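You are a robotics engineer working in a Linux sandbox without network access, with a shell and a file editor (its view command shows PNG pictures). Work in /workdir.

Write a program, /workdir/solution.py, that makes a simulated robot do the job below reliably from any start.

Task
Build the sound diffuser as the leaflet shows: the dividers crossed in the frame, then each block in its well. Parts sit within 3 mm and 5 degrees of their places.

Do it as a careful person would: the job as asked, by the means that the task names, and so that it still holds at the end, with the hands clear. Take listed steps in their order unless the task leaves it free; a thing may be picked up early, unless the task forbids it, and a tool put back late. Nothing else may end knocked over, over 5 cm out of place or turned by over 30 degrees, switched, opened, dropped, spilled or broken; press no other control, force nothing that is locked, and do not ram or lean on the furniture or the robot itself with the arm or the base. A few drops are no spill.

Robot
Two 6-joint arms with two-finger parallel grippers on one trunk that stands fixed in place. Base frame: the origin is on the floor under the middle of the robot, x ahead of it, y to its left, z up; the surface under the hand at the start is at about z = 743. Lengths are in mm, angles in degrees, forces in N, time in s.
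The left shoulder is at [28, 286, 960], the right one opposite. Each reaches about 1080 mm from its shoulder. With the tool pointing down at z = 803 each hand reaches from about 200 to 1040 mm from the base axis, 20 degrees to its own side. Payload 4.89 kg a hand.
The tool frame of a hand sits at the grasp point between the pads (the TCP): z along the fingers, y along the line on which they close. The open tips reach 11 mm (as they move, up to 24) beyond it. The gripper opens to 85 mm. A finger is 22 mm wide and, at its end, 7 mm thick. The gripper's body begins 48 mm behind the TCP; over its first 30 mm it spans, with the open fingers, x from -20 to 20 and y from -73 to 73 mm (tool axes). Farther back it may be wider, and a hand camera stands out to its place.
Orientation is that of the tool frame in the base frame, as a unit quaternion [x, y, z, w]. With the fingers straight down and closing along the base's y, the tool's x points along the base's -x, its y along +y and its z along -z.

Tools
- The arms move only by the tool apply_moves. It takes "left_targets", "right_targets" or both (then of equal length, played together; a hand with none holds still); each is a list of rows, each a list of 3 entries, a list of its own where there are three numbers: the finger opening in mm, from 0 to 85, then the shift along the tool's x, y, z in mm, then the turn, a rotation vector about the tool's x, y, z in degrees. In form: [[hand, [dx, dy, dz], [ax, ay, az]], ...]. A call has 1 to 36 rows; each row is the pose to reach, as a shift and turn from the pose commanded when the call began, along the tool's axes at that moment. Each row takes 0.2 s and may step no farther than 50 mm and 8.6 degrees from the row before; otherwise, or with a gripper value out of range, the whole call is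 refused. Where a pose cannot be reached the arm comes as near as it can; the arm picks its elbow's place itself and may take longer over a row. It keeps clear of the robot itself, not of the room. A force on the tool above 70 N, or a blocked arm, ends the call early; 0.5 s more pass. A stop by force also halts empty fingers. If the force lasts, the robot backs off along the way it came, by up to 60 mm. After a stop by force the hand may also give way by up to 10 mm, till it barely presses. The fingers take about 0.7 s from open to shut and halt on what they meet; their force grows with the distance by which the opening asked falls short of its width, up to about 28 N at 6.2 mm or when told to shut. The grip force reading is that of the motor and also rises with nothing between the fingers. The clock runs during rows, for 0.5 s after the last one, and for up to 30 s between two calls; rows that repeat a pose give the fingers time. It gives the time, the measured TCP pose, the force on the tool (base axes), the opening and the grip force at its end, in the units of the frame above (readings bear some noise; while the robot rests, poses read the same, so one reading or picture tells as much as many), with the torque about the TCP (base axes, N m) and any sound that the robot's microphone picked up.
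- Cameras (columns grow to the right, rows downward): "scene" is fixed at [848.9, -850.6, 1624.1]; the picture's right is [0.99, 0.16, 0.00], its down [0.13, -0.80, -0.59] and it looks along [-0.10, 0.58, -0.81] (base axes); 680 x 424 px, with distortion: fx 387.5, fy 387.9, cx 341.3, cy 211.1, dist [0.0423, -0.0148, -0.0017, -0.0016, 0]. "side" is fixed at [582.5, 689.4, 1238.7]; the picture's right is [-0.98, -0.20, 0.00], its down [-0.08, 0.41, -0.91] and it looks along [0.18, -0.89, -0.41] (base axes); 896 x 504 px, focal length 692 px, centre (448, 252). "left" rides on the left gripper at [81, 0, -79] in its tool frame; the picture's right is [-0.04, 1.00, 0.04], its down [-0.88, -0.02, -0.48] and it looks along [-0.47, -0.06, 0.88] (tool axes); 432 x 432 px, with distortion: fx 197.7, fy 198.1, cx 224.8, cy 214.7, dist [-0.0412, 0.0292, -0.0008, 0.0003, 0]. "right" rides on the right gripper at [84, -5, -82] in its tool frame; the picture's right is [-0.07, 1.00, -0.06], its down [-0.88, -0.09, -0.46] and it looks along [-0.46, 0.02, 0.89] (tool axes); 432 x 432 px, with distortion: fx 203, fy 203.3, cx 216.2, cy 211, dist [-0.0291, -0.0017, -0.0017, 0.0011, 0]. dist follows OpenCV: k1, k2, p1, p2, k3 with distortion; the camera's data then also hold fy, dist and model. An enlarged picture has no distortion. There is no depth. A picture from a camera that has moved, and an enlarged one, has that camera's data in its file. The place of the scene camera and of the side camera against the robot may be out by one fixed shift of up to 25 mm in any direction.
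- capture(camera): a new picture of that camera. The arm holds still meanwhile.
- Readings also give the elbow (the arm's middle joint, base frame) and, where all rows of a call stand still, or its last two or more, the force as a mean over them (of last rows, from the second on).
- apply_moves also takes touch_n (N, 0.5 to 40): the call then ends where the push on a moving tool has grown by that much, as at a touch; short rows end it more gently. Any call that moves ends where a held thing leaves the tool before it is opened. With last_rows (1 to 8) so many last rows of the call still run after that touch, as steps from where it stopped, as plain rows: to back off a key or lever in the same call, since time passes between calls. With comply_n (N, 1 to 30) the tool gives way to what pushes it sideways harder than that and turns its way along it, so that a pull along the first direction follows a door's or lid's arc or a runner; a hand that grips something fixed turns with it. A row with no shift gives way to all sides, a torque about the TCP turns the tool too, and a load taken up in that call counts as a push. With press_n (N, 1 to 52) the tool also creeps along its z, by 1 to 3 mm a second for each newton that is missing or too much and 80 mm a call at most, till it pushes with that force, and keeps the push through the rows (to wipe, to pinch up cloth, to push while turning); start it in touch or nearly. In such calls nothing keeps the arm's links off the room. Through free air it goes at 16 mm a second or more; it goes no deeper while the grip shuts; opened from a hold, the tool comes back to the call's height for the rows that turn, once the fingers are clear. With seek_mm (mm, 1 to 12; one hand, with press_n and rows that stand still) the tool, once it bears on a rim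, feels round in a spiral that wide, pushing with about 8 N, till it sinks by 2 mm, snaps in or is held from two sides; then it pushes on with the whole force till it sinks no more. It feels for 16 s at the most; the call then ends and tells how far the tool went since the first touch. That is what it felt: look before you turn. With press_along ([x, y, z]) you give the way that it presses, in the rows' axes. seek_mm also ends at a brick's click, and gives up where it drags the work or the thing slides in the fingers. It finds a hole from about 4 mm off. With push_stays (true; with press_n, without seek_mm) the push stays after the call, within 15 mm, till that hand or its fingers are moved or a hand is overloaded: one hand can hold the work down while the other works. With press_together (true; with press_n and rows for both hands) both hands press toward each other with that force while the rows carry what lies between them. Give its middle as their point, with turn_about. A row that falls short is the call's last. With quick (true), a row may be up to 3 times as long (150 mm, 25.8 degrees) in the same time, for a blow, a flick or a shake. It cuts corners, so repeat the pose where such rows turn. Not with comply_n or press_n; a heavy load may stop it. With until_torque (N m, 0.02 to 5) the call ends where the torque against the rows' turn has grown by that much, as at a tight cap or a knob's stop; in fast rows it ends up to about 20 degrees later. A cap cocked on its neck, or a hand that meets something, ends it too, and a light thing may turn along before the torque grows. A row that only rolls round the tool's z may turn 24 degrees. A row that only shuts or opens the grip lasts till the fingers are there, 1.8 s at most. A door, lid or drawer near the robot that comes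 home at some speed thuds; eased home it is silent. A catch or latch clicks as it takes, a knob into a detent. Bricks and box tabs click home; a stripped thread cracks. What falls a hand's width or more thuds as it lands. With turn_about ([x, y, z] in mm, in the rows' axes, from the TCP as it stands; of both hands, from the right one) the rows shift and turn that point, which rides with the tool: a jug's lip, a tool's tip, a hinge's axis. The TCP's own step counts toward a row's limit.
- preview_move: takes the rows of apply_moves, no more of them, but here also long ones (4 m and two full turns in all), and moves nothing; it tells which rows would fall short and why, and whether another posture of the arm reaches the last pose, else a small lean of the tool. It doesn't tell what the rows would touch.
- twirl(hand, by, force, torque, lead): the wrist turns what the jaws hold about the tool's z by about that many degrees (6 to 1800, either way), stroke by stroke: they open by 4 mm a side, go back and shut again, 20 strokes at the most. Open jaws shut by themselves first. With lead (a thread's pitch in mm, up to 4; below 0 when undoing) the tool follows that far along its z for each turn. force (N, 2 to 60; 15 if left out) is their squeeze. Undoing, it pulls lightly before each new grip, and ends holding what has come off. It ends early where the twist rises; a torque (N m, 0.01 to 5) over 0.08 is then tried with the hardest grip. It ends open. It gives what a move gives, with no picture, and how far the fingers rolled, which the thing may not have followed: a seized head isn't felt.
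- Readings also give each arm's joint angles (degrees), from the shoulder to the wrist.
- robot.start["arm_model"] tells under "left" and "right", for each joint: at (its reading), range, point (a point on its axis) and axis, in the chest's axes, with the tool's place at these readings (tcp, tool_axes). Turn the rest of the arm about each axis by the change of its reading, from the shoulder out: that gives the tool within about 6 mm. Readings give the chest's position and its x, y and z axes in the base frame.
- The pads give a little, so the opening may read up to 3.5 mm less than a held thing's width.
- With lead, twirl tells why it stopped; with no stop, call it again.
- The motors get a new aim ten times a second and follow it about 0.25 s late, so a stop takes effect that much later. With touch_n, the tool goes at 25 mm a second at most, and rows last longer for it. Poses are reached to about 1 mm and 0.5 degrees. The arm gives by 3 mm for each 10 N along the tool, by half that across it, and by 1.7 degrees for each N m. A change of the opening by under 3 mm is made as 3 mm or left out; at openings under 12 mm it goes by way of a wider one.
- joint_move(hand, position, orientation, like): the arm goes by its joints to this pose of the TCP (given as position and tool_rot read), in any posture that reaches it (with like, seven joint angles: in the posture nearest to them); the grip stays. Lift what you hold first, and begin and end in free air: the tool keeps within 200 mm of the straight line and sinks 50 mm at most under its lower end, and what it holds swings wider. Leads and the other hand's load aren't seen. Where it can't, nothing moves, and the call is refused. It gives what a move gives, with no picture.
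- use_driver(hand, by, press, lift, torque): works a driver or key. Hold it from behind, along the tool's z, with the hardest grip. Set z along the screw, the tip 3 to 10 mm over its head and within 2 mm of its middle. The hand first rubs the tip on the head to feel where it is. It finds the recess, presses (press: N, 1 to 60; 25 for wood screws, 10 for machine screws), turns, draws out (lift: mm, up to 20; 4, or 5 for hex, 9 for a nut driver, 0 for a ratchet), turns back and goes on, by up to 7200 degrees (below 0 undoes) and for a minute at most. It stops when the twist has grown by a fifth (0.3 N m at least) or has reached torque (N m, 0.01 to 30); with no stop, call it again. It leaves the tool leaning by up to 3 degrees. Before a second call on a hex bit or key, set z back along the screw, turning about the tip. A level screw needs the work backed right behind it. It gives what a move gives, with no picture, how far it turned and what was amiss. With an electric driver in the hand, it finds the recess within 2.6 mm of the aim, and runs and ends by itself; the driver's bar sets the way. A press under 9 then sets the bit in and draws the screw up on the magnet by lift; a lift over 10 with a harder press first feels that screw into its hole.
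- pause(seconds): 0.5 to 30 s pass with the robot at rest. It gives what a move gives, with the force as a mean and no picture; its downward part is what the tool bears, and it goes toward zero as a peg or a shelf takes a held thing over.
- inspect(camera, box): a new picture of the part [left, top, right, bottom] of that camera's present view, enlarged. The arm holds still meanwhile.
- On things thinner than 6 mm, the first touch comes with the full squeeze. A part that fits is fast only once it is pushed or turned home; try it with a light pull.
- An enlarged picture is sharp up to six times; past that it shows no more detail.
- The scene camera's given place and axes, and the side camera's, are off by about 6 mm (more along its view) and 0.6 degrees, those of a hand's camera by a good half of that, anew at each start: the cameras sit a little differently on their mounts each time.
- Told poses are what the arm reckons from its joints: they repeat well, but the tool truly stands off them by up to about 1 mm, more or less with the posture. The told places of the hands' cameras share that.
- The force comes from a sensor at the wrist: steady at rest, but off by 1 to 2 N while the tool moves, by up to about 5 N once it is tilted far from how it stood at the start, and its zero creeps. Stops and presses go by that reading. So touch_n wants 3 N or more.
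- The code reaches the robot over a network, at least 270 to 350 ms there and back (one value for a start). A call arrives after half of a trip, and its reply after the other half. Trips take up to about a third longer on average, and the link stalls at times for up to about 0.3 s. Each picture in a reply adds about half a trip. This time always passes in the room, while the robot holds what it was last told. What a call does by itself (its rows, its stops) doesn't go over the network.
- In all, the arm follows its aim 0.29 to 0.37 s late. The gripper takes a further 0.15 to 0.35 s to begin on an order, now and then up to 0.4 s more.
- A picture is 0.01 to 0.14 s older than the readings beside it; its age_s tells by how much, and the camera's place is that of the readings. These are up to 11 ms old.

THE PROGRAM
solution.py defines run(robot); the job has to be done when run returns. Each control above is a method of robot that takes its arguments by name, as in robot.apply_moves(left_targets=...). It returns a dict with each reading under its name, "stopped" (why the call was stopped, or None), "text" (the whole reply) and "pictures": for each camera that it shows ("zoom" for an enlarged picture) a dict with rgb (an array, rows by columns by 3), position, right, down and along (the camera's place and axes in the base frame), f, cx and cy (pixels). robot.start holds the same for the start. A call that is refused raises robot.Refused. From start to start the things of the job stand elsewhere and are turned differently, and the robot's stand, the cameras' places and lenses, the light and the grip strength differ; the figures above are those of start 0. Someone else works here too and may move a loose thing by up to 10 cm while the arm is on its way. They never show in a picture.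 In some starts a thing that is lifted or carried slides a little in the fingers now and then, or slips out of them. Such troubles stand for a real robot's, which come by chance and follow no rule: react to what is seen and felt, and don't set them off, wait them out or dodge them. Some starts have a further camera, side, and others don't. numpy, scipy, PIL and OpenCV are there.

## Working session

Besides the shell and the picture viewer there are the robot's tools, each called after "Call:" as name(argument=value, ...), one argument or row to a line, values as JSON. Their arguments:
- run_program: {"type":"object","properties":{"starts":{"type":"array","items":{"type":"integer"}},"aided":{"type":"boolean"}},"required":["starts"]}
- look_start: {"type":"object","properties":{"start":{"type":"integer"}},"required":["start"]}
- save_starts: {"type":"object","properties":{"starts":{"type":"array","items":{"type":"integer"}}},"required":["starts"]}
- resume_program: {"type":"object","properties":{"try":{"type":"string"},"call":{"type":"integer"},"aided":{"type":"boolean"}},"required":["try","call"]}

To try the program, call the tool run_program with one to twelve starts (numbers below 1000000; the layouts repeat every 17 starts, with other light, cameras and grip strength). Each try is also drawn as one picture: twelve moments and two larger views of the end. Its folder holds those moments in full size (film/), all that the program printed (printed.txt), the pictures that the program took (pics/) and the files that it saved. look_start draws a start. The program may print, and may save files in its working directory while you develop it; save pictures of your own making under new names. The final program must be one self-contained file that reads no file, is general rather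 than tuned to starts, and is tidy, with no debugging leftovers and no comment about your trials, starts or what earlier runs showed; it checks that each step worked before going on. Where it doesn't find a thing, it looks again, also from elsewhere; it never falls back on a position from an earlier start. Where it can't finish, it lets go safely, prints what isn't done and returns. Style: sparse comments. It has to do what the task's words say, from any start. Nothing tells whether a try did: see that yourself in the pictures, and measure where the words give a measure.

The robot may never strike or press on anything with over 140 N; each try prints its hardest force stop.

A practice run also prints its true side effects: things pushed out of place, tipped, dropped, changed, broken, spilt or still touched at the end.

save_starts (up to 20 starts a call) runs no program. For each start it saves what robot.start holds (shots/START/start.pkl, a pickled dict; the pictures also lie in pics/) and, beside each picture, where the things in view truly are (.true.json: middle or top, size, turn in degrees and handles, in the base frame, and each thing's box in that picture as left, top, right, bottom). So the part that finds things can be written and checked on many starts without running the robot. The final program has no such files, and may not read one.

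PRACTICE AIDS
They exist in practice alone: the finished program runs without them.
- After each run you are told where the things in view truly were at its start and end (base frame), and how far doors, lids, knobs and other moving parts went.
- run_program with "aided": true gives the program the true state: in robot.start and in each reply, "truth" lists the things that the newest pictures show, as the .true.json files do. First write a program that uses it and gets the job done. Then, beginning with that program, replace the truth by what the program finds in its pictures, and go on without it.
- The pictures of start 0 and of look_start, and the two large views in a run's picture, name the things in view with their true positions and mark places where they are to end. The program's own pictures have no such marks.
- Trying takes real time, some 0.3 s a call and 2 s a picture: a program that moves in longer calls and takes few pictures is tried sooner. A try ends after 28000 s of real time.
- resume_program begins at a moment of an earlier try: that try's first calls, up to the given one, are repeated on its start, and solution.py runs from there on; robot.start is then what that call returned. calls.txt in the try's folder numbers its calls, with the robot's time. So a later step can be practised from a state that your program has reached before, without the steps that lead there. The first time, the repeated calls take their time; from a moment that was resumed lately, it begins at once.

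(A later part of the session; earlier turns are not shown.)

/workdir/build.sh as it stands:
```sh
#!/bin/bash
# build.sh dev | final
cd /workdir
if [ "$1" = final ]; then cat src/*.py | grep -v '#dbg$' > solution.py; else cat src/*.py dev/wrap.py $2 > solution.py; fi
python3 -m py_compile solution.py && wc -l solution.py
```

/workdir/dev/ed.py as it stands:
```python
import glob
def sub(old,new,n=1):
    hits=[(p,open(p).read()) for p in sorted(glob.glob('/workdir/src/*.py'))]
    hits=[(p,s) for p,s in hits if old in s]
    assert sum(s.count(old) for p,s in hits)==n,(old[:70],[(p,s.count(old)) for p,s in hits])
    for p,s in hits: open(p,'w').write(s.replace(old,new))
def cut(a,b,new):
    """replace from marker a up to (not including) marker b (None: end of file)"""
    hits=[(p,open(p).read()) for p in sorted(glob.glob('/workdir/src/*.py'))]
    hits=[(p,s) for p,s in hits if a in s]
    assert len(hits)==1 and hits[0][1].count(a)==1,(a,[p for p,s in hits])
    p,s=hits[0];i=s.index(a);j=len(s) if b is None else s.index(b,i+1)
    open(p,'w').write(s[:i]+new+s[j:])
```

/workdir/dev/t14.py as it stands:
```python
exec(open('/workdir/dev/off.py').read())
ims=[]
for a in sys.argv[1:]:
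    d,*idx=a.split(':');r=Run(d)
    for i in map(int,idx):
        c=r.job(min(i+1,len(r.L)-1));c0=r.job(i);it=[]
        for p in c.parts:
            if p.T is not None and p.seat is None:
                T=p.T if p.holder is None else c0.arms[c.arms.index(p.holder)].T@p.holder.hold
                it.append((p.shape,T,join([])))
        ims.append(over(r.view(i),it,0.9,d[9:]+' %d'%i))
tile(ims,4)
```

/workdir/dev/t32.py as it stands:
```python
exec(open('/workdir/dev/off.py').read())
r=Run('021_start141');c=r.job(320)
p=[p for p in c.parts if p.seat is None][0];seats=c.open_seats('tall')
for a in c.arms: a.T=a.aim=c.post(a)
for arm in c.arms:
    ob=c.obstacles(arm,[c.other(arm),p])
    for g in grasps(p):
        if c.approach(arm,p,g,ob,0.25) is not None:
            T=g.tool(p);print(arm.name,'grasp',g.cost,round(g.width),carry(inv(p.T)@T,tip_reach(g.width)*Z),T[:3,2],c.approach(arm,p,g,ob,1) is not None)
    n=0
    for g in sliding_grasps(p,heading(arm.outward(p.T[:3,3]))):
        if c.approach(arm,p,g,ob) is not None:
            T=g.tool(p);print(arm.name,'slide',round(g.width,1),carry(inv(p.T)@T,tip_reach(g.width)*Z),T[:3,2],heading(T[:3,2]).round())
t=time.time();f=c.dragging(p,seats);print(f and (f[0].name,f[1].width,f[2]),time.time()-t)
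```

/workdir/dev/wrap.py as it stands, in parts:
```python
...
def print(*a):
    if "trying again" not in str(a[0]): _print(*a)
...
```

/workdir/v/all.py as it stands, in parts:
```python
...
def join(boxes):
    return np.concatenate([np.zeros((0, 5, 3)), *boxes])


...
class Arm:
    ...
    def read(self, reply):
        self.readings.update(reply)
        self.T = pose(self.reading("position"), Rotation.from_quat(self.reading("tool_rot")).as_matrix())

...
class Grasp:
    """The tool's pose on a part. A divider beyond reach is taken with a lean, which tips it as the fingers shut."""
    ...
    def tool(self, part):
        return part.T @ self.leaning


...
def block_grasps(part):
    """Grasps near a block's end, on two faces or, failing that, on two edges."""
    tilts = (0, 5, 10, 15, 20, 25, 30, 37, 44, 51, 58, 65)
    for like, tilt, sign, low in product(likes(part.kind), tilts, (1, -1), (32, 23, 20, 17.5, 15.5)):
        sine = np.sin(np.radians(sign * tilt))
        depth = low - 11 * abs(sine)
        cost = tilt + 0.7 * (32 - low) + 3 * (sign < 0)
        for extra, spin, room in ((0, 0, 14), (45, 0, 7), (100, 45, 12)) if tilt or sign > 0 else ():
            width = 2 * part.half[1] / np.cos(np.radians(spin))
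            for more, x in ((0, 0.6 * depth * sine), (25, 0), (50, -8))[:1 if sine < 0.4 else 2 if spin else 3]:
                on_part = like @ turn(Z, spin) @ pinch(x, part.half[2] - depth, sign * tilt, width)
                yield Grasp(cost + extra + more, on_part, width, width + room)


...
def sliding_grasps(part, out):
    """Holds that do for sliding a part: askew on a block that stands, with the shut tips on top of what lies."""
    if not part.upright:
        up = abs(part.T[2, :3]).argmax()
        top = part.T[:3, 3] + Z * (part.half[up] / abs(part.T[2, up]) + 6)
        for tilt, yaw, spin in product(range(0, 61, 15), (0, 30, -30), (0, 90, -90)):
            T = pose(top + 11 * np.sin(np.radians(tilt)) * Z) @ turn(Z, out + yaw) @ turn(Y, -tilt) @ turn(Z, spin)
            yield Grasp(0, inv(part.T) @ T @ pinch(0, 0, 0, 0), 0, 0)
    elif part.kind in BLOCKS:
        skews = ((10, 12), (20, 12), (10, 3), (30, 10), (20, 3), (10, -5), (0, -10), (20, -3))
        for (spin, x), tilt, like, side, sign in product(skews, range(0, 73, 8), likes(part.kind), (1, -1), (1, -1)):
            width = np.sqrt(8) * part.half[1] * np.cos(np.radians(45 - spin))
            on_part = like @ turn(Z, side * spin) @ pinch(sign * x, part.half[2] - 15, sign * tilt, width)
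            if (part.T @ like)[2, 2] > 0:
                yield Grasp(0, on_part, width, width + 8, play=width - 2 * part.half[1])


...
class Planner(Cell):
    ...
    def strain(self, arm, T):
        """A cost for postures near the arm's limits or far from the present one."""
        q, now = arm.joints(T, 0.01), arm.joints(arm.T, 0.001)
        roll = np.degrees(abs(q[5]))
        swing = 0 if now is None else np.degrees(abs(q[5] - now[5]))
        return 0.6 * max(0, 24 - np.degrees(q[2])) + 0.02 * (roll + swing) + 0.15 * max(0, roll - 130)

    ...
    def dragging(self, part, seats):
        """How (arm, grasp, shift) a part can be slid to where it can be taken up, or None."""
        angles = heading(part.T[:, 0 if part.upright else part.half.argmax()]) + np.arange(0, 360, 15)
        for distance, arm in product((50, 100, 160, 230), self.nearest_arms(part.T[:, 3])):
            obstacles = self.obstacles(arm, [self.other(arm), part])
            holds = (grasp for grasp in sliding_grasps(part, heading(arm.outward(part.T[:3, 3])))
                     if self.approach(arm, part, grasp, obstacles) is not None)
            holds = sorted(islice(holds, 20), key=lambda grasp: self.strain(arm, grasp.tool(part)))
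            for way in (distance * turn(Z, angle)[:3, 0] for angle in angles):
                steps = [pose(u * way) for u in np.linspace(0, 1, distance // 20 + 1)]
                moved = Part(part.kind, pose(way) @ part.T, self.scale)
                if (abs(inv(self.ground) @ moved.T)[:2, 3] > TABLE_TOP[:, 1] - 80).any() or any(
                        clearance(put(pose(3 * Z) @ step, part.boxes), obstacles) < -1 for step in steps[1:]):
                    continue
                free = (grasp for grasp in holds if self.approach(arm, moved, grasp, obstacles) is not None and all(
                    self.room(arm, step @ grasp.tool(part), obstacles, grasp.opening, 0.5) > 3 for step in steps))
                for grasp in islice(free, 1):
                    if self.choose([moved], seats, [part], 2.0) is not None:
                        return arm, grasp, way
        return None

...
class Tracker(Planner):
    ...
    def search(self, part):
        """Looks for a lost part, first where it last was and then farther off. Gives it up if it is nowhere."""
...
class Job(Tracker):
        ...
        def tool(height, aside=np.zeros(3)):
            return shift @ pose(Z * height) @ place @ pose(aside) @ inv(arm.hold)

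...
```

View /workdir/v/b.png

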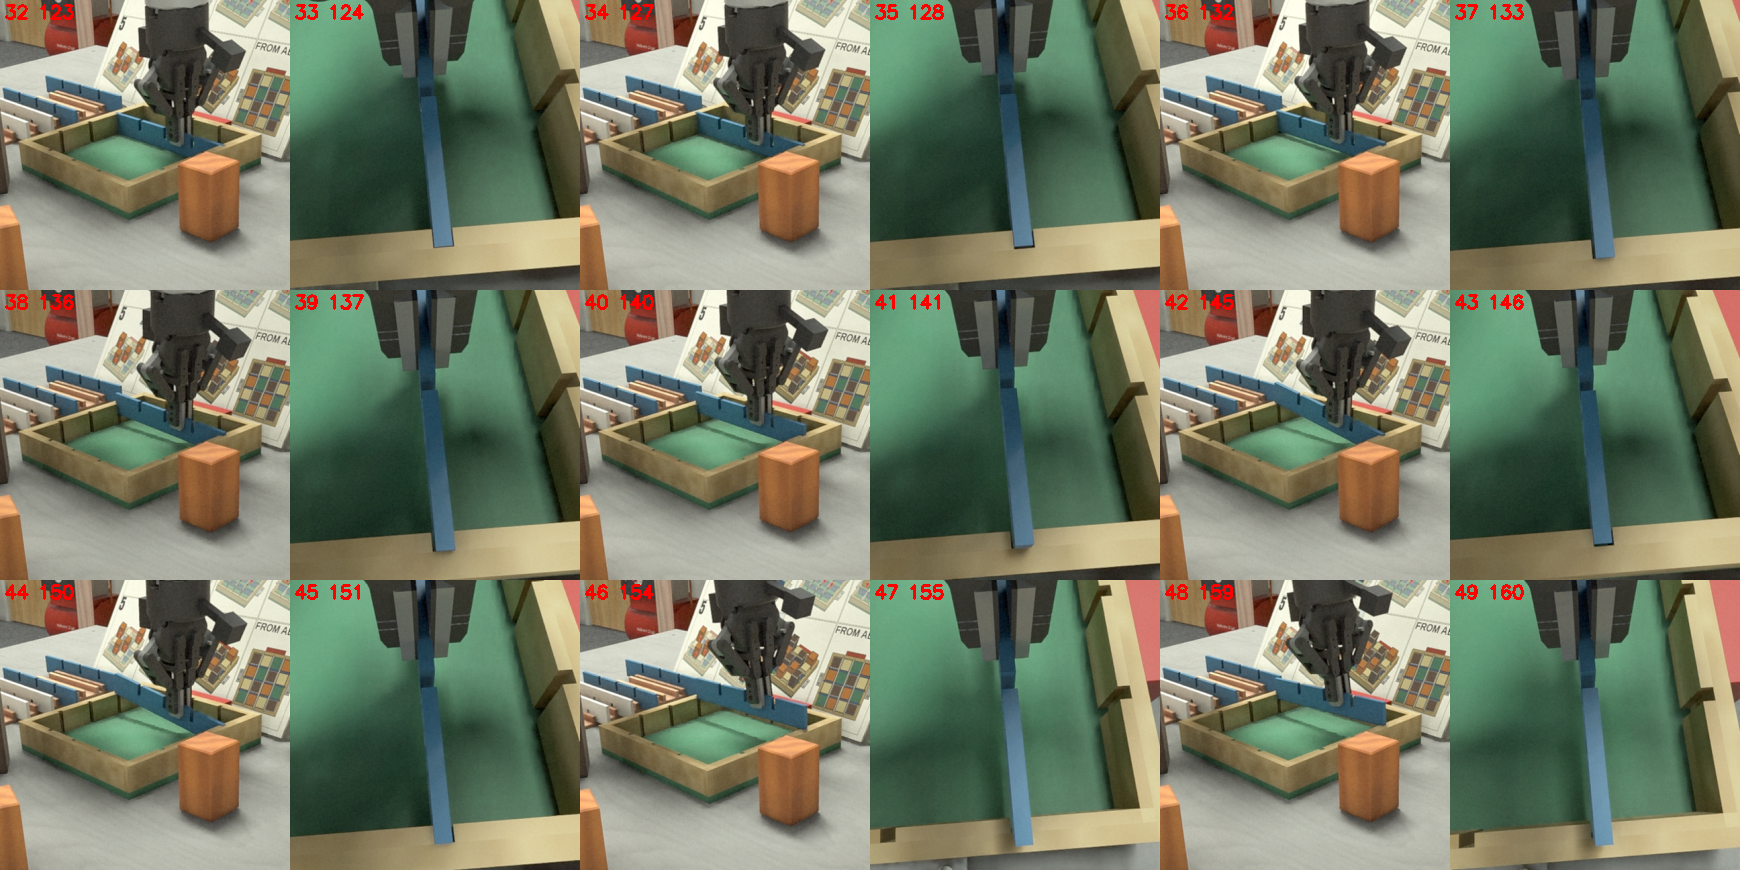

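```bash
cd /workdir && cat > dev/t34.py <<'EOF'
import glob,re,collections,sys,numpy as np
H=collections.defaultdict(collections.Counter)
for f in sorted(sum((glob.glob(f'runs/{p}*/notes.txt') for p in sys.argv[1:]),[])):
    offs=[]
    for l in open(f):
        if ' pick ' in l or ' taken ' in l: offs=[]
        m=re.search(r'  off \[(.*?)\]',l)
        if m: offs.append(np.array(m[1].split(),float))
        m=re.search(r' placed (\w+) \S+ \[(.*?)\]',l)
        if m and offs:
            k=m[1] if m[1] in('lower','upper') else 'block';n=len(offs)-2;H[k][n]+=1
            if k=='lower' and (n>4 or max(o[2] for o in offs[2:])>6): print(f[5:-10],k,' '.join('%.1f,%.1f,%.0f'%tuple(o[:3]) for o in offs[1:]),'->',m[2].split()[0])
            offs=[]
for k in H: print(k,sorted(H[k].items()))
EOF
python3 dev/t34.py 013 014 015 016 017 018 019 021
```

```text
013_start105 lower 0.1,-0.1,38 -0.8,-0.2,0 0.6,-0.2,0 0.5,-0.2,1 0.5,-0.1,0 0.3,-0.2,0 -> 0.33
013_start111 lower 0.7,0.2,37 -1.0,-0.6,1 -0.8,-0.3,2 -0.9,-0.2,2 -0.9,-0.6,2 -1.1,-0.6,3 -1.0,-0.4,2 -0.9,-0.4,2 0.1,-0.7,1 -> 0.47
013_start115 lower 0.2,0.3,40 0.7,-0.5,0 -0.5,-0.3,1 -0.7,-0.2,1 0.7,-0.1,0 0.6,-0.1,1 0.5,-0.2,1 -0.2,0.3,1 -> -0.48
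013_start118 lower -0.1,0.2,39 0.4,0.4,0 0.5,0.4,0 -0.5,0.6,1 -0.5,0.7,1 -0.5,0.6,1 0.1,0.5,1 -> -0.08
014_start12 lower -0.2,-0.1,36 -0.8,-0.2,0 0.9,0.0,1 0.4,0.4,0 -0.8,0.4,1 0.6,0.4,0 0.5,0.3,1 0.4,0.3,0 -> 0.27
014_start12 lower 0.5,0.2,35 0.5,0.4,0 -0.4,0.5,0 -0.4,0.3,0 -0.4,0.3,0 -0.3,0.3,0 -> -0.14
014_start14 lower -0.3,0.2,36 0.7,-0.4,0 -0.4,0.1,0 -0.5,0.1,0 -0.5,0.1,1 0.8,-0.2,0 -0.4,-0.2,0 -> -0.27
014_start2 lower 0.4,-0.1,38 0.2,0.4,0 0.3,0.3,0 0.3,0.3,0 0.4,0.3,0 0.5,0.2,0 0.2,0.0,0 -> 0.05
015_start3 lower -0.0,-0.7,38 1.2,-0.5,0 -1.3,-0.1,1 0.6,-0.3,0 0.5,-0.4,0 1.7,-0.1,0 -0.9,-0.1,0 0.0,-0.2,0 -> 0.23
015_start7 lower -0.5,0.2,37 -0.7,-0.0,-0 -0.6,-0.2,0 0.4,-0.3,1 0.5,0.0,0 0.2,-0.0,1 -> 0.39
017_start125 lower 0.2,0.1,39 -0.4,-0.0,-0 -0.5,-0.2,-0 0.4,-0.5,0 -0.3,0.1,-0 -0.3,0.1,-0 -> -0.21
019_start0 lower -0.1,0.1,39 -0.5,-0.1,0 0.5,0.1,1 0.5,0.0,1 0.8,-0.1,1 -1.0,0.1,0 -0.3,0.3,-0 -> -0.01
019_start0 lower -0.4,-0.1,39 0.7,0.1,0 -0.3,-0.5,-0 -0.3,-0.2,-0 -0.6,0.1,-0 -0.2,-0.2,0 -> -0.02
019_start9 lower -0.7,-0.3,39 -0.7,0.2,0 0.6,-0.6,0 -0.4,-0.1,0 -0.4,-0.1,0 -0.8,-0.1,0 0.8,-0.3,0 -0.2,-0.1,0 -> -0.15
021_start141 lower 0.1,-0.5,38 -0.0,-0.7,5 0.3,-0.6,9 0.4,-0.3,5 0.2,-0.6,4 -> -0.25
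021_start143 lower 0.4,0.3,37 0.4,-0.3,0 -0.4,0.2,0 -0.4,0.3,0 0.7,-0.4,0 -0.3,0.3,0 -> -0.19
lower [(1, 66), (2, 40), (3, 23), (4, 19), (5, 6), (6, 4), (7, 4), (8, 1)]
upper [(1, 103), (2, 25), (3, 4), (4, 16), (6, 1), (8, 1), (13, 1)]
block [(-1, 1), (1, 537), (2, 6)]
```

```bash
cd /workdir && python3 - <<'EOF'
exec(open('dev/ed.py').read())
sub('''    """Grasps near a block's end, on two faces or, failing that, on two edges."""
''','''    """Grasps near a block's end, on two faces or, failing that, deep on two edges."""
''',1)
sub('''        for extra, spin, room in ((0, 0, 14), (45, 0, 7), (100, 45, 12)) if tilt or sign > 0 else ():
            width = 2 * part.half[1] / np.cos(np.radians(spin))
            for more, x in ((0, 0.6 * depth * sine), (25, 0), (50, -8))[:1 if sine < 0.4 else 2 if spin else 3]:
''','''        ways = ((0, 0, 14), (45, 0, 7), (100, 45, 12))[:3 if low > 20 else 2]
        for extra, spin, room in ways if tilt or sign > 0 else ():
            width = 2 * part.half[1] / np.cos(np.radians(spin))
            for more, x in ((0, 0.6 * depth * sine), (25, 0), (50, -8))[:1 if sine < 0.4 or spin else 3]:
''',1)
sub('''                yield Grasp(0, on_part, width, width + 8, play=width - 2 * part.half[1])
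''','''                yield Grasp(spin - x, on_part, width, width + 8, play=width - 2 * part.half[1])
''',1)
sub('''key=lambda grasp: self.strain(arm, grasp.tool(part)))''','''key=lambda grasp: grasp.cost + self.strain(arm, grasp.tool(part)))''',1)
EOF
cd dev && python3 t32.py | tail -3; cat fuzz.py | head -90; nproc
```

```text
right slide 55.0 [-2.82  1.03 35.38] [ 0.7   0.56 -0.44] 39.0
right slide 55.0 [-2.82  1.03 35.38] [ 0.7   0.56 -0.44] 39.0
('left', np.float64(58.634946585946345), array([-42.69,  26.03,   0.  ])) 1.2005712985992432
"""Kinematic fuzzer: whole job logic with vision stubbed."""
exec(open('/workdir/dev/off.py').read())
import traceback,os
NOTES=[]
def note(*a): NOTES.append(' '.join(str(round(x,2)) if isinstance(x,float) else str(x) for x in a))
_print=print
print=lambda *a:None
def states():
    f='/workdir/v/states.pkl'
    if os.path.exists(f): return pickle.load(open(f,'rb'))
    S=[]
    for d in sorted(glob.glob('/workdir/runs/01[3457]_*'))[::-1]:
        k=int(d.split('start')[1])%17
        if '129' in d or any(int(x[0].split('start')[1])%17==k for x in S): continue
        r=Run(d.split('/')[-1]);i=next(i for i,p in enumerate(r.L) if p['job']['surveyed'])
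        J=r.L[i]['job'];fin=r.C['parts']
        S.append((d.split('/')[-1],r.C['start'],J))
    pickle.dump(S,open(f,'wb'));return S
class Refused(Exception): pass
class Fake:
    Refused=Refused
    def __init__(s,start,rng): s.start,s.rng=start,rng;s.cmd={};s.gap={};s.held={};s.calls=0;s.true={};s.drops=0;s.hits=[];s.t=0
    def reply(s,stopped=None,text=''):
        r=dict(stopped=stopped,text=text)
        for n,T in s.cmd.items():
            r[n+'_position']=T[:3,3];r[n+'_tool_rot']=Rotation.from_matrix(T[:3,:3]).as_quat();r[n+'_finger_gap']=s.gap[n]
        return r
    def preview_move(s,**k): return dict(text='')
    def pause(s,seconds): return s.reply()
    def solid(s,skip):
        return join([s.job.fixtures()]+[put(T,p.block) for p,T in s.true.items() if p not in skip and not any(h and h[0] is p for h in s.held.values())])
    def land(s,p,T0,height):
        c,rng=s.job,s.rng;O=s.solid([p])
        for _ in range(300):
            if height<35 and p.kind in DIVIDERS and abs(T0[2,2])>.99: return s.home[p]
            sp=4 if height<35 else 45
            xy=T0[:2,3]+rng.normal(0,sp+_*.3,2);up=rng.random()<(.9 if height<35 else .4) and p.kind in BLOCKS
            R=turn(Z,rng.uniform(0,360))@(np.eye(4) if up else turn(X,rng.choice([90,-90])))
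            if height<35 and abs(T0[2,2])>.99 and up: R=turn(Z,heading(T0[:,0])+rng.normal(0,5))
            h=abs(R[2,:3])@p.half
            T=pose((*xy,c.table+h))@R
            if clearance(put(T,p.block),O[1:])>0: return T
            q=carry(inv(c.frame),T[:3,3])
            if abs(q[:2]).max()<OUTER*c.scale and (p.kind in BLOCKS or p.kind=='upper'):
                T=pose((*xy,c.frame[2,3]+h+.01))@R
                if clearance(put(T,p.block),O[1:])>-.1: return T
            if len(c.rack) and inside(pose((*xy,c.table+1))[None,:3,3],c.rack,0)[0]:
                T=pose((*xy,c.table+h+15*c.scale+.05))@R
                if clearance(put(T,p.block),O[1:])>0: return T
        return s.home[p]
    def apply_moves(s,touch_n=None,**k):
        (key,rows),=k.items();n=key.split('_')[0];c=s.job;arm=c.arms[n=='right'];T0=prev=s.cmd[n];rng=s.rng;s.calls+=1
        if len(rows)>36: raise Refused('rows')
        for op,d,w in rows:
            T=T0@twist(np.r_[d,w]);x=untwist(inv(prev)@T);prev=T
            if norm(x[:3])>50 or norm(x[3:])>8.6 or not 0<=op<=85: s.hits.append('REFUSED %s %s'%(x,op));raise Refused('step')
        for i,(op,d,w) in enumerate(rows):
            T=T0@twist(np.r_[d,w]);s.t+=.2
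            if arm.joints(T,0.0001) is None:
                note('OUT OF REACH',traceback.extract_stack()[-4].name,traceback.extract_stack()[-5].name);return s.reply(None,'out of reach')
            moved=norm(untwist(inv(s.cmd[n])@T));s.cmd[n]=T;h=s.held.get(n)
            if h and op>0:
                s.held[n]=h=None
            if not h:
                if op==0 and s.gap[n]>0:
                    tips=carry(T,np.array([[x,0,z] for x in (-9,0,9) for z in (tip_reach(s.gap[n])-3,tip_reach(max(s.gap[n]-14,5))-1,tip_reach(s.gap[n])-8,5)]))
                    for p,P in s.true.items():
                        if inside(tips,put(P,p.block),1.).any() and p is c.current and traceback.extract_stack()[-3].name=='grip':
                            H=inv(T)@P
                            if p.kind in DIVIDERS and .6<abs(H[1,1])<.9999 and s.grasp is not None: H=s.grasp.hold
                            s.held[n]=h=[p,H];s.gap[n]=p.width(H);s.home[p]=P
                            s.fate=rng.choice(['no','slide','early','late'],p=FATES) if s.drops<MAXDROP and not s.held.get(c.other(arm).name) else 'no';s.when=rng.uniform(15,30) if s.fate=='early' else rng.uniform(30,450);s.way=0
                if not h: s.gap[n]=op
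            if h:
                p=h[0];s.true[p]=T@h[1];s.way+=moved
                if s.fate!='no' and s.way>s.when and touch_n is None:
                    f,s.fate=s.fate,'no'
                    if f=='slide': h[1]=PADS@twist([rng.normal(0,1),0,rng.uniform(0,6),0,rng.normal(0,2.5),0])@inv(PADS)@h[1]
                    else:
                        s.held[n]=None;s.gap[n]=0;s.drops+=1;s.true[p]=s.land(p,s.true[p],s.way)
                        note('DROP',f,p.kind,untwist(inv(c.ground)@s.true[p])[:3],'up %.1f'%s.true[p][2,2])
                        return s.reply('the held thing left the tool')
            if moved>0 and touch_n is None and (i%2==0):
                o=c.other(arm);B=arm.boxes(T,s.gap[n]);O=join([s.solid([]),o.bulk(s.cmd[o.name])])
                d=clearance(B,O,1)
                if d<-4: s.hits.append('HIT %.0f %s/%s'%(d,traceback.extract_stack()[-4].name,traceback.extract_stack()[-5].name));note(s.hits[-1],n,T[:3,3])
        return s.reply()
class V:
    fingers=join([])
def look(self,points=None,margin=0): return V()
2
```

```bash
cd /workdir && ./build.sh dev && (OMP_NUM_THREADS=1 nohup python3 dev/fuzz.py "range(300,351)" calm shuffle > /tmp/f2.txt 2>&1 &) ; sleep 2; (OMP_NUM_THREADS=1 nohup python3 dev/fuzz.py "range(0,17)" calm > /tmp/f3.txt 2>&1 &); sleep 1; echo started
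```

```text
2180 solution.py
started
```

Call:
run_program(
  starts=[141,124,107,5],
  aided=true,
)

```text
start 141: the program ran to its end; ended at 1396 s after 930 calls; force stops 0; side effects: none; picture: runs/022_start141/film.png
truly, at the start (base frame, mm): upper divider middle [618.0, 451.0, 767.0], turned -80.0 degrees; upper divider middle [672.0, 471.0, 767.0], turned -78.0 degrees; upper divider middle [711.0, 473.0, 767.0], turned -78.0 degrees; lower divider middle [750.0, 476.0, 767.0], turned -78.0 degrees; lower divider middle [786.0, 490.0, 767.0], turned -78.0 degrees; lower divider middle [835.0, 499.0, 767.0], turned -78.0 degrees; short block middle [983.0, -161.0, 771.0], turned 80.0 degrees; short block middle [931.0, 66.0, 771.0], turned 140.0 degrees; short block middle [782.0, -234.0, 771.0], turned -105.0 degrees; short block middle [873.0, -36.0, 771.0], turned 64.0 degrees; medium block middle [757.0, 18.0, 784.0], turned -164.0 degrees; medium block middle [875.0, -246.0, 784.0], turned 86.0 degrees; medium block middle [886.0, -112.0, 784.0], turned -165.0 degrees; medium block middle [532.0, 22.0, 784.0], turned 172.0 degrees; tall block middle [1052.0, 38.0, 796.0], turned -31.0 degrees; tall block middle [540.0, 162.0, 796.0], turned 62.0 degrees
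truly, at the end (base frame, mm): upper divider middle [792.0, 165.0, 770.0], turned -168.0 degrees; upper divider middle [771.0, 261.0, 770.0], turned -168.0 degrees; upper divider middle [781.0, 213.0, 770.0], turned -168.0 degrees; lower divider middle [781.0, 213.0, 770.0], turned -78.0 degrees; lower divider middle [830.0, 223.0, 770.0], turned -78.0 degrees; lower divider middle [733.0, 202.0, 770.0], turned -78.0 degrees; short block middle [741.0, 279.0, 780.0], turned 12.0 degrees; short block middle [822.0, 145.0, 780.0], turned -168.0 degrees; short block middle [714.0, 173.0, 780.0], turned -78.0 degrees; short block middle [849.0, 253.0, 780.0], turned 102.0 degrees; medium block middle [870.0, 155.0, 793.0], turned -168.0 degrees; medium block middle [762.0, 183.0, 793.0], turned 12.0 degrees; medium block middle [704.0, 221.0, 793.0], turned -78.0 degrees; medium block middle [790.0, 290.0, 793.0], turned -168.0 degrees; tall block middle [751.0, 231.0, 806.0], turned 12.0 degrees; tall block middle [810.0, 194.0, 806.0], turned 102.0 degrees
cpu 92 seated 18

start 124: the program ran to its end; ended at 1119 s after 762 calls; force stops 0; side effects: none; picture: runs/022_start124/film.png
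truly, at the start (base frame, mm): upper divider middle [618.0, 451.0, 767.0], turned -80.0 degrees; upper divider middle [672.0, 471.0, 767.0], turned -78.0 degrees; upper divider middle [711.0, 473.0, 767.0], turned -78.0 degrees; lower divider middle [750.0, 476.0, 767.0], turned -78.0 degrees; lower divider middle [786.0, 490.0, 767.0], turned -78.0 degrees; lower divider middle [835.0, 499.0, 767.0], turned -78.0 degrees; short block middle [983.0, -161.0, 771.0], turned 80.0 degrees; short block middle [931.0, 66.0, 771.0], turned 140.0 degrees; short block middle [782.0, -234.0, 771.0], turned -105.0 degrees; short block middle [873.0, -36.0, 771.0], turned 64.0 degrees; medium block middle [757.0, 18.0, 784.0], turned -164.0 degrees; medium block middle [875.0, -246.0, 784.0], turned 86.0 degrees; medium block middle [886.0, -112.0, 784.0], turned -165.0 degrees; medium block middle [532.0, 22.0, 784.0], turned 172.0 degrees; tall block middle [1052.0, 38.0, 796.0], turned -31.0 degrees; tall block middle [540.0, 162.0, 796.0], turned 62.0 degrees
truly, at the end (base frame, mm): upper divider middle [792.0, 164.0, 770.0], turned -168.0 degrees; upper divider middle [771.0, 261.0, 770.0], turned -168.0 degrees; upper divider middle [782.0, 213.0, 770.0], turned -168.0 degrees; lower divider middle [830.0, 223.0, 770.0], turned -78.0 degrees; lower divider middle [782.0, 213.0, 770.0], turned -78.0 degrees; lower divider middle [733.0, 202.0, 770.0], turned -78.0 degrees; short block middle [743.0, 280.0, 780.0], turned 12.0 degrees; short block middle [822.0, 145.0, 780.0], turned -168.0 degrees; short block middle [714.0, 173.0, 780.0], turned -78.0 degrees; short block middle [849.0, 252.0, 780.0], turned 102.0 degrees; medium block middle [869.0, 156.0,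 793.0], turned -168.0 degrees; medium block middle [763.0, 183.0, 793.0], turned 12.0 degrees; medium block middle [704.0, 221.0, 793.0], turned -78.0 degrees; medium block middle [790.0, 291.0, 793.0], turned -168.0 degrees; tall block middle [752.0, 232.0, 806.0], turned 12.0 degrees; tall block middle [812.0, 194.0, 806.0], turned 102.0 degrees
cpu 76 seated 18

start 107: the program ran to its end; ended at 1032 s after 729 calls; force stops 0; side effects: none; picture: runs/022_start107/film.png
truly, at the start (base frame, mm): upper divider middle [618.0, 451.0, 767.0], turned -80.0 degrees; upper divider middle [672.0, 471.0, 767.0], turned -78.0 degrees; upper divider middle [711.0, 473.0, 767.0], turned -78.0 degrees; lower divider middle [750.0, 476.0, 767.0], turned -78.0 degrees; lower divider middle [786.0, 490.0, 767.0], turned -78.0 degrees; lower divider middle [835.0, 499.0, 767.0], turned -78.0 degrees; short block middle [983.0, -161.0, 771.0], turned 80.0 degrees; short block middle [931.0, 66.0, 771.0], turned 140.0 degrees; short block middle [782.0, -234.0, 771.0], turned -105.0 degrees; short block middle [873.0, -36.0, 771.0], turned 64.0 degrees; medium block middle [757.0, 18.0, 784.0], turned -164.0 degrees; medium block middle [875.0, -246.0, 784.0], turned 86.0 degrees; medium block middle [886.0, -112.0, 784.0], turned -165.0 degrees; medium block middle [532.0, 22.0, 784.0], turned 172.0 degrees; tall block middle [1052.0, 38.0, 796.0], turned -31.0 degrees; tall block middle [540.0, 162.0, 796.0], turned 62.0 degrees
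truly, at the end (base frame, mm): upper divider middle [792.0, 165.0, 770.0], turned -168.0 degrees; upper divider middle [771.0, 261.0, 770.0], turned -168.0 degrees; upper divider middle [782.0, 212.0, 770.0], turned -168.0 degrees; lower divider middle [782.0, 212.0, 770.0], turned -78.0 degrees; lower divider middle [830.0, 223.0, 770.0], turned -78.0 degrees; lower divider middle [733.0, 202.0, 770.0], turned -78.0 degrees; short block middle [741.0, 280.0, 780.0], turned 12.0 degrees; short block middle [822.0, 145.0, 780.0], turned -168.0 degrees; short block middle [715.0, 173.0, 780.0], turned -78.0 degrees; short block middle [849.0, 252.0, 780.0], turned 102.0 degrees; medium block middle [870.0, 155.0, 793.0], turned -168.0 degrees; medium block middle [704.0, 221.0, 793.0], turned 102.0 degrees; medium block middle [763.0, 183.0, 793.0], turned -168.0 degrees; medium block middle [791.0, 290.0, 793.0], turned -168.0 degrees; tall block middle [752.0, 231.0, 806.0], turned 12.0 degrees; tall block middle [810.0, 194.0, 806.0], turned 102.0 degrees
cpu 69 seated 18

start 5: the program ran to its end; ended at 1014 s after 719 calls; force stops 0; side effects: none; picture: runs/022_start5/film.png
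truly, at the start (base frame, mm): upper divider middle [618.0, 451.0, 767.0], turned -80.0 degrees; upper divider middle [672.0, 471.0, 767.0], turned -78.0 degrees; upper divider middle [711.0, 473.0, 767.0], turned -78.0 degrees; lower divider middle [750.0, 476.0, 767.0], turned -78.0 degrees; lower divider middle [786.0, 490.0, 767.0], turned -78.0 degrees; lower divider middle [835.0, 499.0, 767.0], turned -78.0 degrees; short block middle [983.0, -161.0, 771.0], turned 80.0 degrees; short block middle [931.0, 66.0, 771.0], turned 140.0 degrees; short block middle [782.0, -234.0, 771.0], turned -105.0 degrees; short block middle [873.0, -36.0, 771.0], turned 64.0 degrees; medium block middle [757.0, 18.0, 784.0], turned -164.0 degrees; medium block middle [875.0, -246.0, 784.0], turned 86.0 degrees; medium block middle [886.0, -112.0, 784.0], turned -165.0 degrees; medium block middle [532.0, 22.0, 784.0], turned 172.0 degrees; tall block middle [1052.0, 38.0, 796.0], turned -31.0 degrees; tall block middle [540.0, 162.0, 796.0], turned 62.0 degrees
truly, at the end (base frame, mm): upper divider middle [792.0, 164.0, 770.0], turned -168.0 degrees; upper divider middle [771.0, 261.0, 770.0], turned -168.0 degrees; upper divider middle [782.0, 213.0, 770.0], turned -168.0 degrees; lower divider middle [782.0, 212.0, 770.0], turned -78.0 degrees; lower divider middle [830.0, 223.0, 770.0], turned -78.0 degrees; lower divider middle [733.0, 202.0, 770.0], turned -78.0 degrees; short block middle [742.0, 279.0, 780.0], turned 12.0 degrees; short block middle [822.0, 145.0, 780.0], turned -168.0 degrees; short block middle [715.0, 172.0, 780.0], turned -78.0 degrees; short block middle [849.0, 252.0, 780.0], turned 102.0 degrees; medium block middle [869.0, 155.0,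 793.0], turned -168.0 degrees; medium block middle [704.0, 221.0, 793.0], turned 102.0 degrees; medium block middle [762.0, 184.0, 793.0], turned -168.0 degrees; medium block middle [791.0, 290.0, 793.0], turned -168.0 degrees; tall block middle [752.0, 231.0, 806.0], turned 12.0 degrees; tall block middle [811.0, 194.0, 806.0], turned 102.0 degrees
cpu 74 seated 18
```

```bash
cd /workdir && for s in 141 124 107 5; do echo == $s; grep -B3 -A6 "dragged" runs/022_start$s/notes.txt | grep "pick\|shut\|dragged\|search" | cut -c1-170; grep TROUBLE runs/022_start$s/notes.txt | cut -c1-100; done; python3 dev/t34.py 022; grep -c " OK " /tmp/f2.txt /tmp/f3.txt; grep -v " OK " /tmp/f2.txt /tmp/f3.txt
```

```text
== 141
1283.3 c860 p375 pick tall left [1052.82   38.    795.93] share 0.88 moved [-0.28  0.28 -0.04 -0.    0.   -0.09] lean 0.0 cost 23
1292.3 c864 p375  shut 42.9 44.1 [ 0.8 -0.5  3.1] [0.17 0.08 0.02] [-0.21  0.17 -1.1  -0.07 -0.29 -0.13]
1295.3 c865 p375  dragged tall [-42.89  25.71   0.  ] [ 0.2 -1.1  0.9] 42.9 55.11
1321.3 c883 p380 search tall 0 170 5 0.81 [1014.     62.57  796.2    -0.     -0.     79.33]
1329.2 c890 p383 pick tall left [1014.     62.57  796.2 ] share 0.79 moved [ 0.12 -0.06 -0.14 -0.    0.    0.07] lean 0.0 cost 66.55
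1337.9 c894 p383  shut 42.9 44.2 [-0.1 -1.   0.9] [0.2  0.04 0.08] [-0.33  0.31 -0.4  -0.03 -0.03 -0.14]
 794.3 c530 p229 TROUBLE a short part does not go into its place
== 124
 985.2 c679 p289 pick tall left [1054.09   39.82  795.27] share 0.87 moved [-1.91  0.96  1.37 -0.   -0.   -0.06] lean 0.0 cost 20
 994.3 c683 p289  shut 58.3 30.7 [-1.7 -0.6 -1.2] [ 0.14 -0.35  0.02] [ 0.47  0.34 -0.33  0.08  0.1  -0.2 ]
 997.5 c684 p289  dragged tall [-42.87  25.74   0.  ] [-1.5 -1.8 -0.9] 58.3 58.76
1023.8 c702 p294 search tall 0 170 5 0.86 [1010.4    65.08  796.56   -0.     -0.     60.19]
1040.1 c711 p297 pick tall right [1010.4    65.08  796.56] share 0.89 moved [ 0.17  0.19  0.79 -0.    0.   -0.5 ] lean 0.0 cost 66.4
1048.9 c715 p297  shut 42.9 30.2 [-1.4  1.6  0.3] [-0.26 -0.07 -0.27] [-0.14 -0.1  -0.85  0.06 -0.26 -0.22]
 672.1 c460 p194 TROUBLE the left arm was stopped on its way: stopped in row 4 (left hand): the held
 674.8 c462 p194 TROUBLE a medium part slipped from the fingers
== 107
 946.2 c670 p287 pick tall left [1051.26   38.99  795.53] share 0.84 moved [ 0.03 -0.27 -1.05  0.   -0.   -0.81] lean 0.0 cost 23
 955.2 c674 p287  shut 43.3 33.3 [-0.9 -1.3  1.2] [ 0.14 -0.25  0.19] [-0.63 -0.49 -0.42 -0.09 -0.19 -0.19]
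 958.1 c675 p287  dragged tall [-43.18  25.22   0.  ] [-0.6 -2.2 -1.2] 43.3 55.07
 982.9 c693 p292 search tall 0 170 5 0.83 [1013.34   63.2   795.32   -0.      0.     79.71]
 990.1 c700 p295 pick tall left [1013.34   63.2   795.32] share 0.81 moved [-0.03 -0.58 -0.44 -0.   -0.   -0.08] lean 0.0 cost 83.4
 999.1 c704 p295  shut 42.9 33.9 [-1.3 -1.1 -0.9] [ 0.16 -0.19  0.14] [-0.32 -0.05 -0.44 -0.16  0.1   0.01]
== 5
 929.4 c660 p287 pick tall left [1051.98   38.7   796.74] share 0.90 moved [-1.33  0.03 -1.17 -0.    0.   -1.73] lean 0.0 cost 23
 937.8 c664 p287  shut 43.2 23.5 [2.1 0.1 0.4] [-0.08  0.31 -0.13] [ 0.07 -0.37 -0.25  0.05 -0.19 -0.06]
 940.8 c665 p287  dragged tall [-43.55  24.57   0.  ] [2.2 0.1 0.2] 43.2 55.04
 965.4 c683 p292 search tall 0 170 5 0.85 [1013.7    60.51  796.24   -0.      0.     79.41]
 972.6 c690 p295 pick tall left [1013.7    60.51  796.24] share 0.83 moved [ 0.4  -0.16 -0.48 -0.    0.   -0.01] lean 0.0 cost 81.3
 981.8 c694 p295  shut 42.8 23.9 [1.8 0.7 0.2] [-0.09  0.33 -0.1 ] [-0.05  0.14 -0.29 -0.09 -0.12  0.12]
022_start141 lower -0.2,-0.5,37 -0.1,0.0,2 0.4,-0.6,2 0.3,-0.6,4 0.1,-0.4,6 0.4,-0.6,9 0.1,0.2,5 0.1,-0.3,1 -> 0.09
022_start141 lower -1.5,0.3,41 -0.3,-0.3,3 -0.5,0.1,3 -0.4,-0.0,4 -0.6,-0.2,4 -0.6,-0.2,3 -0.5,0.2,4 -0.6,-0.3,6 -0.6,-0.2,6 -0.2,-0.3,8 -> 0.11
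lower [(1, 4), (2, 1), (3, 1), (4, 4), (7, 1), (9, 1)]
upper [(1, 5), (2, 3), (3, 1), (4, 2), (8, 1)]
block [(1, 47), (23, 1)]
/tmp/f2.txt:49
/tmp/f3.txt:17
/tmp/f2.txt:328 017_start124 FAIL 17 drops 0 aside 0 drag 0 clear 0 ho 0    21s ('tall', [1076.0, 52.0, 795.0], 1080)
/tmp/f2.txt:333 017_start119 FAIL 1 drops 0 aside 1 drag 0 clear 0 ho 1 {'arm has no free way': 19}   51s ('medium', [731.0, -389.0, 784.0], 672) ('upper', [852.0, 119.0, 766.0], 847)
```

```bash
cd /workdir && grep -m1 " frame \[" runs/022_start141/notes.txt | cut -c1-220; awk '$1>660 && $1<860' runs/022_start141/notes.txt | grep "off\|pick\|placed\|frame right" | cut -c1-110 | head -36; grep "  off" runs/022_start141/notes.txt | head -9 | cut -c1-100; sed -n '90,200p' dev/fuzz.py | grep -n "argv\|NOTES"
```

```text
 111.8 c69 p18 frame [781.76 211.81 784.98   0.     0.    12.2 ] 1.01 746.63 [-0.84  1.86  3.23  0.39 -0.05  0.27] [ 0.79  2.96 -4.81 -0.35  0.12  0.33]
 666.1 c442 p184  frame right 0.53 [ 0.09 -0.96 -1.49 -0.03  0.01 -0.07]
 666.1 c443 p185   off [-0.31 -0.68 43.73 -0.    0.19  0.07] [ 0.4 -0.5  0.2]
 670.2 c446 p187  frame right 0.58 [-0.02 -0.79 -1.46 -0.04  0.01 -0.09]
 670.2 c447 p188   off [-0.02  2.83 37.34  0.34  0.22  0.08] [0.4 0.  0.4]
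 675.9 c450 p189  frame right 0.59 [ 0.07 -0.88 -1.49 -0.04  0.01 -0.1 ]
 675.9 c451 p190   off [ 0.47 -0.24 28.52  5.35 -0.03  0.11] [ 0.3 -0.9  1.9]
 681.5 c454 p191  frame right 0.58 [-0.15 -0.76 -1.54 -0.04  0.01 -0.11]
 681.5 c456 p193   off [-0.84 -1.32 29.7  -5.47 -0.03  0.18] [ 0.  -0.8  1.2]
 687.5 c459 p194  frame right 0.58 [-0.02 -0.81 -1.44 -0.03  0.01 -0.09]
 687.5 c460 p195   off [ 1.06  1.27 29.64  0.33 -0.06  0.12] [ 0.4 -0.9  1.8]
 695.5 c463 p196  frame right 0.56 [ 0.12 -0.92 -1.45 -0.04  0.01 -0.08]
 695.5 c464 p197   off [ 0.44  1.21 29.3  -0.01  0.    0.12] [ 0.6 -0.8  2. ]
 700.5 c467 p198  frame right 0.59 [-0.05 -0.82 -1.49 -0.04  0.01 -0.1 ]
 700.5 c468 p199   off [-0.74 -0.92 28.89  2.81 -0.04  0.11] [-0.1 -0.5  1.5]
 706.0 c471 p200  frame right 0.58 [-0.06 -0.84 -1.52 -0.04  0.01 -0.1 ]
 706.0 c472 p201   off [-0.1  -0.74 27.99 -0.33  0.07  0.17] [ 0.3 -0.5  2. ]
 710.9 c475 p202  frame right 0.58 [-0.04 -0.85 -1.54 -0.04  0.01 -0.1 ]
 710.9 c476 p203   off [-0.08  0.29 30.01 -3.66  0.02  0.2 ] [ 0.2 -0.8  0.7]
 718.9 c479 p204  frame right 0.57 [ 0.01 -0.84 -1.5  -0.04  0.01 -0.1 ]
 718.9 c480 p205   off [-0.43  2.84 30.96 -2.45 -0.09  0.12] [ 0.3 -0.5  2.1]
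 723.9 c483 p206  frame right 0.59 [-0.09 -0.79 -1.44 -0.03  0.01 -0.1 ]
 723.9 c484 p207   off [-1.32  0.45 29.52  4.65  0.09  0.11] [ 0.2 -1.2  2.1]
 729.4 c487 p208  frame right 0.58 [ 0.06 -0.91 -1.51 -0.04  0.01 -0.1 ]
 729.4 c488 p209   off [ 0.79 -0.69 29.   -0.99  0.14  0.04] [-0.3 -0.9  1.6]
 734.5 c491 p210  frame right 0.58 [ 0.03 -0.85 -1.47 -0.04  0.01 -0.1 ]
 734.5 c492 p211   off [-1.24  0.79 31.03 -2.24 -0.12  0.04] [-0.3 -1.   1.1]
 742.4 c495 p212  frame right 0.58 [-0.02 -0.83 -1.48 -0.04  0.01 -0.1 ]
 742.4 c496 p213   off [-1.24  1.97 30.36  0.2  -0.06  0.02] [ 0.  -1.2  1.8]
 747.6 c499 p214  frame right 0.58 [ 0.03 -0.87 -1.49 -0.04  0.01 -0.1 ]
 747.6 c500 p215   off [-0.43 -1.09 29.98  1.63 -0.21 -0.01] [ 0.3 -0.5  1.7]
 752.9 c503 p216  frame right 0.58 [ 0.03 -0.8  -1.48 -0.04  0.01 -0.1 ]
 752.9 c504 p217   off [ 0.31  0.9  29.11  1.82 -0.   -0.06] [ 0.4 -0.8  1.3]
 757.9 c507 p218  frame right 0.58 [ 0.04 -0.9  -1.51 -0.04  0.01 -0.1 ]
 757.9 c508 p219   off [-0.93  0.92 29.68  2.    0.09 -0.06] [-0.5 -0.6  0.5]
 766.0 c511 p220  frame right 0.57 [-0.01 -0.86 -1.54 -0.04  0.01 -0.1 ]
 766.0 c512 p221   off [-1.32  0.43 30.74 -2.53  0.01 -0.12] [ 0.1 -0.1  1.4]
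 163.1 c93 p27   off [-0.53 -0.05 44.7   0.3  -0.14  0.31] [-0.5 -1.  -0.5]
 166.6 c97 p30   off [ 0.32 -0.6  37.16  0.02 -0.01 -0.05] [-0.2 -0.3 -0.5]
 174.7 c101 p32   off [-0.05 -0.59 -2.48  0.08  0.03 -0.1 ] [-0.9 -0.2  6.4]
 203.5 c123 p41   off [-1.04  0.06 44.34 -0.01 -0.26  0.24] [-0.1 -0.7  0.2]
 207.1 c127 p44   off [-0.18 -0.52 36.96 -0.    0.25 -0.13] [-0.1 -0.5  0. ]
 215.1 c131 p46   off [-0.08  0.02  2.49  0.07 -2.48 -0.13] [-0.3 -0.7  4.1]
 220.8 c135 p48   off [ 0.37 -0.57  2.07 -0.14 -2.16 -0.05] [-0.4 -0.6 -0.4]
 226.2 c139 p50   off [ 0.33 -0.56  3.62 -0.33 -2.6  -0.03] [-0.2 -0.6  0. ]
 231.4 c143 p52   off [ 0.11 -0.4   5.53 -0.41 -3.48 -0.02] [-0.1  0.2 -0.8]
22:        if r and p.T is None and 'dragged' in NOTES[-1]+NOTES[-2]: R.true[p]=p.last
34:    S=states();name,start,J=S[seed%len(S)];NOTES.clear();all_grasps.cache_clear()
45:    if 'shuffle' in sys.argv:
60:    tr=Counter(l[8:].replace('the left ','').replace('the right ','')[:24] for l in NOTES if l.startswith('TROUBLE') and 'slipped' not in l and 'left the tool' not in l)
61:    _print(seed,name,'OK' if n==18 else 'FAIL %d'%n,'drops',R.drops,'aside',sum('set down' in l for l in NOTES),'drag',sum('dragged' in l for l in NOTES),'clear',sum('clearing' in l for l in NOTES),'ho',sum('taken' in l for l in NOTES),dict(tr) or '',dict(Counter(h.split()[0]+h.split()[-1] for h in R.hits)) or '',[l for l in NOTES if l.startswith('OUT')][:2] or '','%.0fs'%(time.time()-t0),*[(p.kind,R.true[p][:3,3].round().tolist(),round(min(norm((R.true[p][:3,3]-a.base)[:2]) for a in c.arms))) for p in (c.waiting() or [p for p in c.parts if p.seat is None])[:2]],flush=True)
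62:    open('/workdir/v/fuzz/%d.txt'%seed,'w').write('\n'.join(NOTES))
66:    if 'calm' in sys.argv: FATES,PMOVE=[1,0,0,0],0
67:    for seed in eval(sys.argv[1]): trial(seed)
```

```bash
cd /workdir && awk '$1>645 && $1<690' runs/022_start141/notes.txt | grep -v "!!" | cut -c1-130; awk '$1>790 && $1<850' runs/022_start141/notes.txt | grep "off\|placed" | cut -c1-100; cd dev; python3 t14.py 022_start141:182:184:185:188:190:193:195:205
```

```text
 650.4 c432 p181 pick short left [931.5   65.7  771.21] share 0.81 moved [-0.21  0.63  0.17 -0.   -0.   -0.44] lean 0.0 cost 20.15
 655.6 c434 p181  down [ 0.33 -0.23 -0.05 -0.08  0.13 -0.16] [-0.4 -1.2  0. ] [ 12.7  71.6   0.   28.3 108.8  85.6 -27. ]
 659.2 c436 p181  shut 42.9 44.3 [-0.2 -1.4 -0.3] [ 0.22 -0.08  0.04] [ 0.3  -0.23 -0.25 -0.08  0.13 -0.16]
 661.2 c437 p181  lifted 42.9 [-0.3 -0.5 -1.1] [ 0.09 -0.09  0.02]
 661.2 c438 p182  hold1 0.87 [ 0.23 -0.4   0.39  0.05 -0.17 -0.08] gap 42.9
 666.1 c441 p183  frame left 0.98 [-0.22  0.53  0.19 -0.    0.01 -0.  ]
 666.1 c442 p184  frame right 0.53 [ 0.09 -0.96 -1.49 -0.03  0.01 -0.07]
 666.1 c443 p185  hold2 0.59 [-0.11 -0.02  0.1   0.04 -0.02 -0.02] gap 42.9
 666.1 c443 p185   off [-0.31 -0.68 43.73 -0.    0.19  0.07] [ 0.4 -0.5  0.2]
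 670.2 c445 p186  frame left 0.99 [-0.22  0.39  0.35 -0.    0.01 -0.03]
 670.2 c446 p187  frame right 0.58 [-0.02 -0.79 -1.46 -0.04  0.01 -0.09]
 670.2 c447 p188  hold2 0.63 [ 2.82  0.04 -0.35  0.02  0.34  0.01] gap 42.9
 670.2 c447 p188   off [-0.02  2.83 37.34  0.34  0.22  0.08] [0.4 0.  0.4]
 675.9 c450 p189  frame right 0.59 [ 0.07 -0.88 -1.49 -0.04  0.01 -0.1 ]
 675.9 c451 p190  hold2 0.66 [-0.92 -0.05  1.95 -0.01  5.92  0.01] gap 42.9
 675.9 c451 p190   off [ 0.47 -0.24 28.52  5.35 -0.03  0.11] [ 0.3 -0.9  1.9]
 675.9 c451 p190  BLOCKED 1 30.64
 681.5 c454 p191  frame right 0.58 [-0.15 -0.76 -1.54 -0.04  0.01 -0.11]
 681.5 c455 p192  hold2 0.57 [-0.02 -0.32 -3.32 -0.04 -5.35 -0.02] gap 42.9
 681.5 c456 p193  hold2 0.58 [ 0.26 -0.08 -0.27 -0.    0.12 -0.01] gap 42.9
 681.5 c456 p193   off [-0.84 -1.32 29.7  -5.47 -0.03  0.18] [ 0.  -0.8  1.2]
 681.5 c456 p193  BLOCKED 2 31.87
 687.5 c459 p194  frame right 0.58 [-0.02 -0.81 -1.44 -0.03  0.01 -0.09]
 687.5 c460 p195  hold2 0.66 [1.5  0.31 1.77 0.04 0.34 0.02] gap 42.9
 687.5 c460 p195   off [ 1.06  1.27 29.64  0.33 -0.06  0.12] [ 0.4 -0.9  1.8]
 802.3 c539 p233   off [-0.33 -0.64 44.2  -0.12 -0.03  0.24] [ 0.5 -0.3 -0.3]
 806.3 c543 p236   off [-0.23  0.2  37.54  0.36 -0.13  0.25] [ 0.1 -1.  -0.4]
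 814.7 c547 p238   off [-0.3  -0.33  0.21 -0.06  0.03 -0.23] [ 1.  -0.9  3. ]
 819.6 c551 p240  placed short 0.63 [-0.09 -0.43  0.08 -0.02 -0.31 -0.02]
 849.7 c571 p247   off [-0.2  -0.45 44.03  0.22  0.2  -0.33] [-0.6 -0.5  0.9]
```

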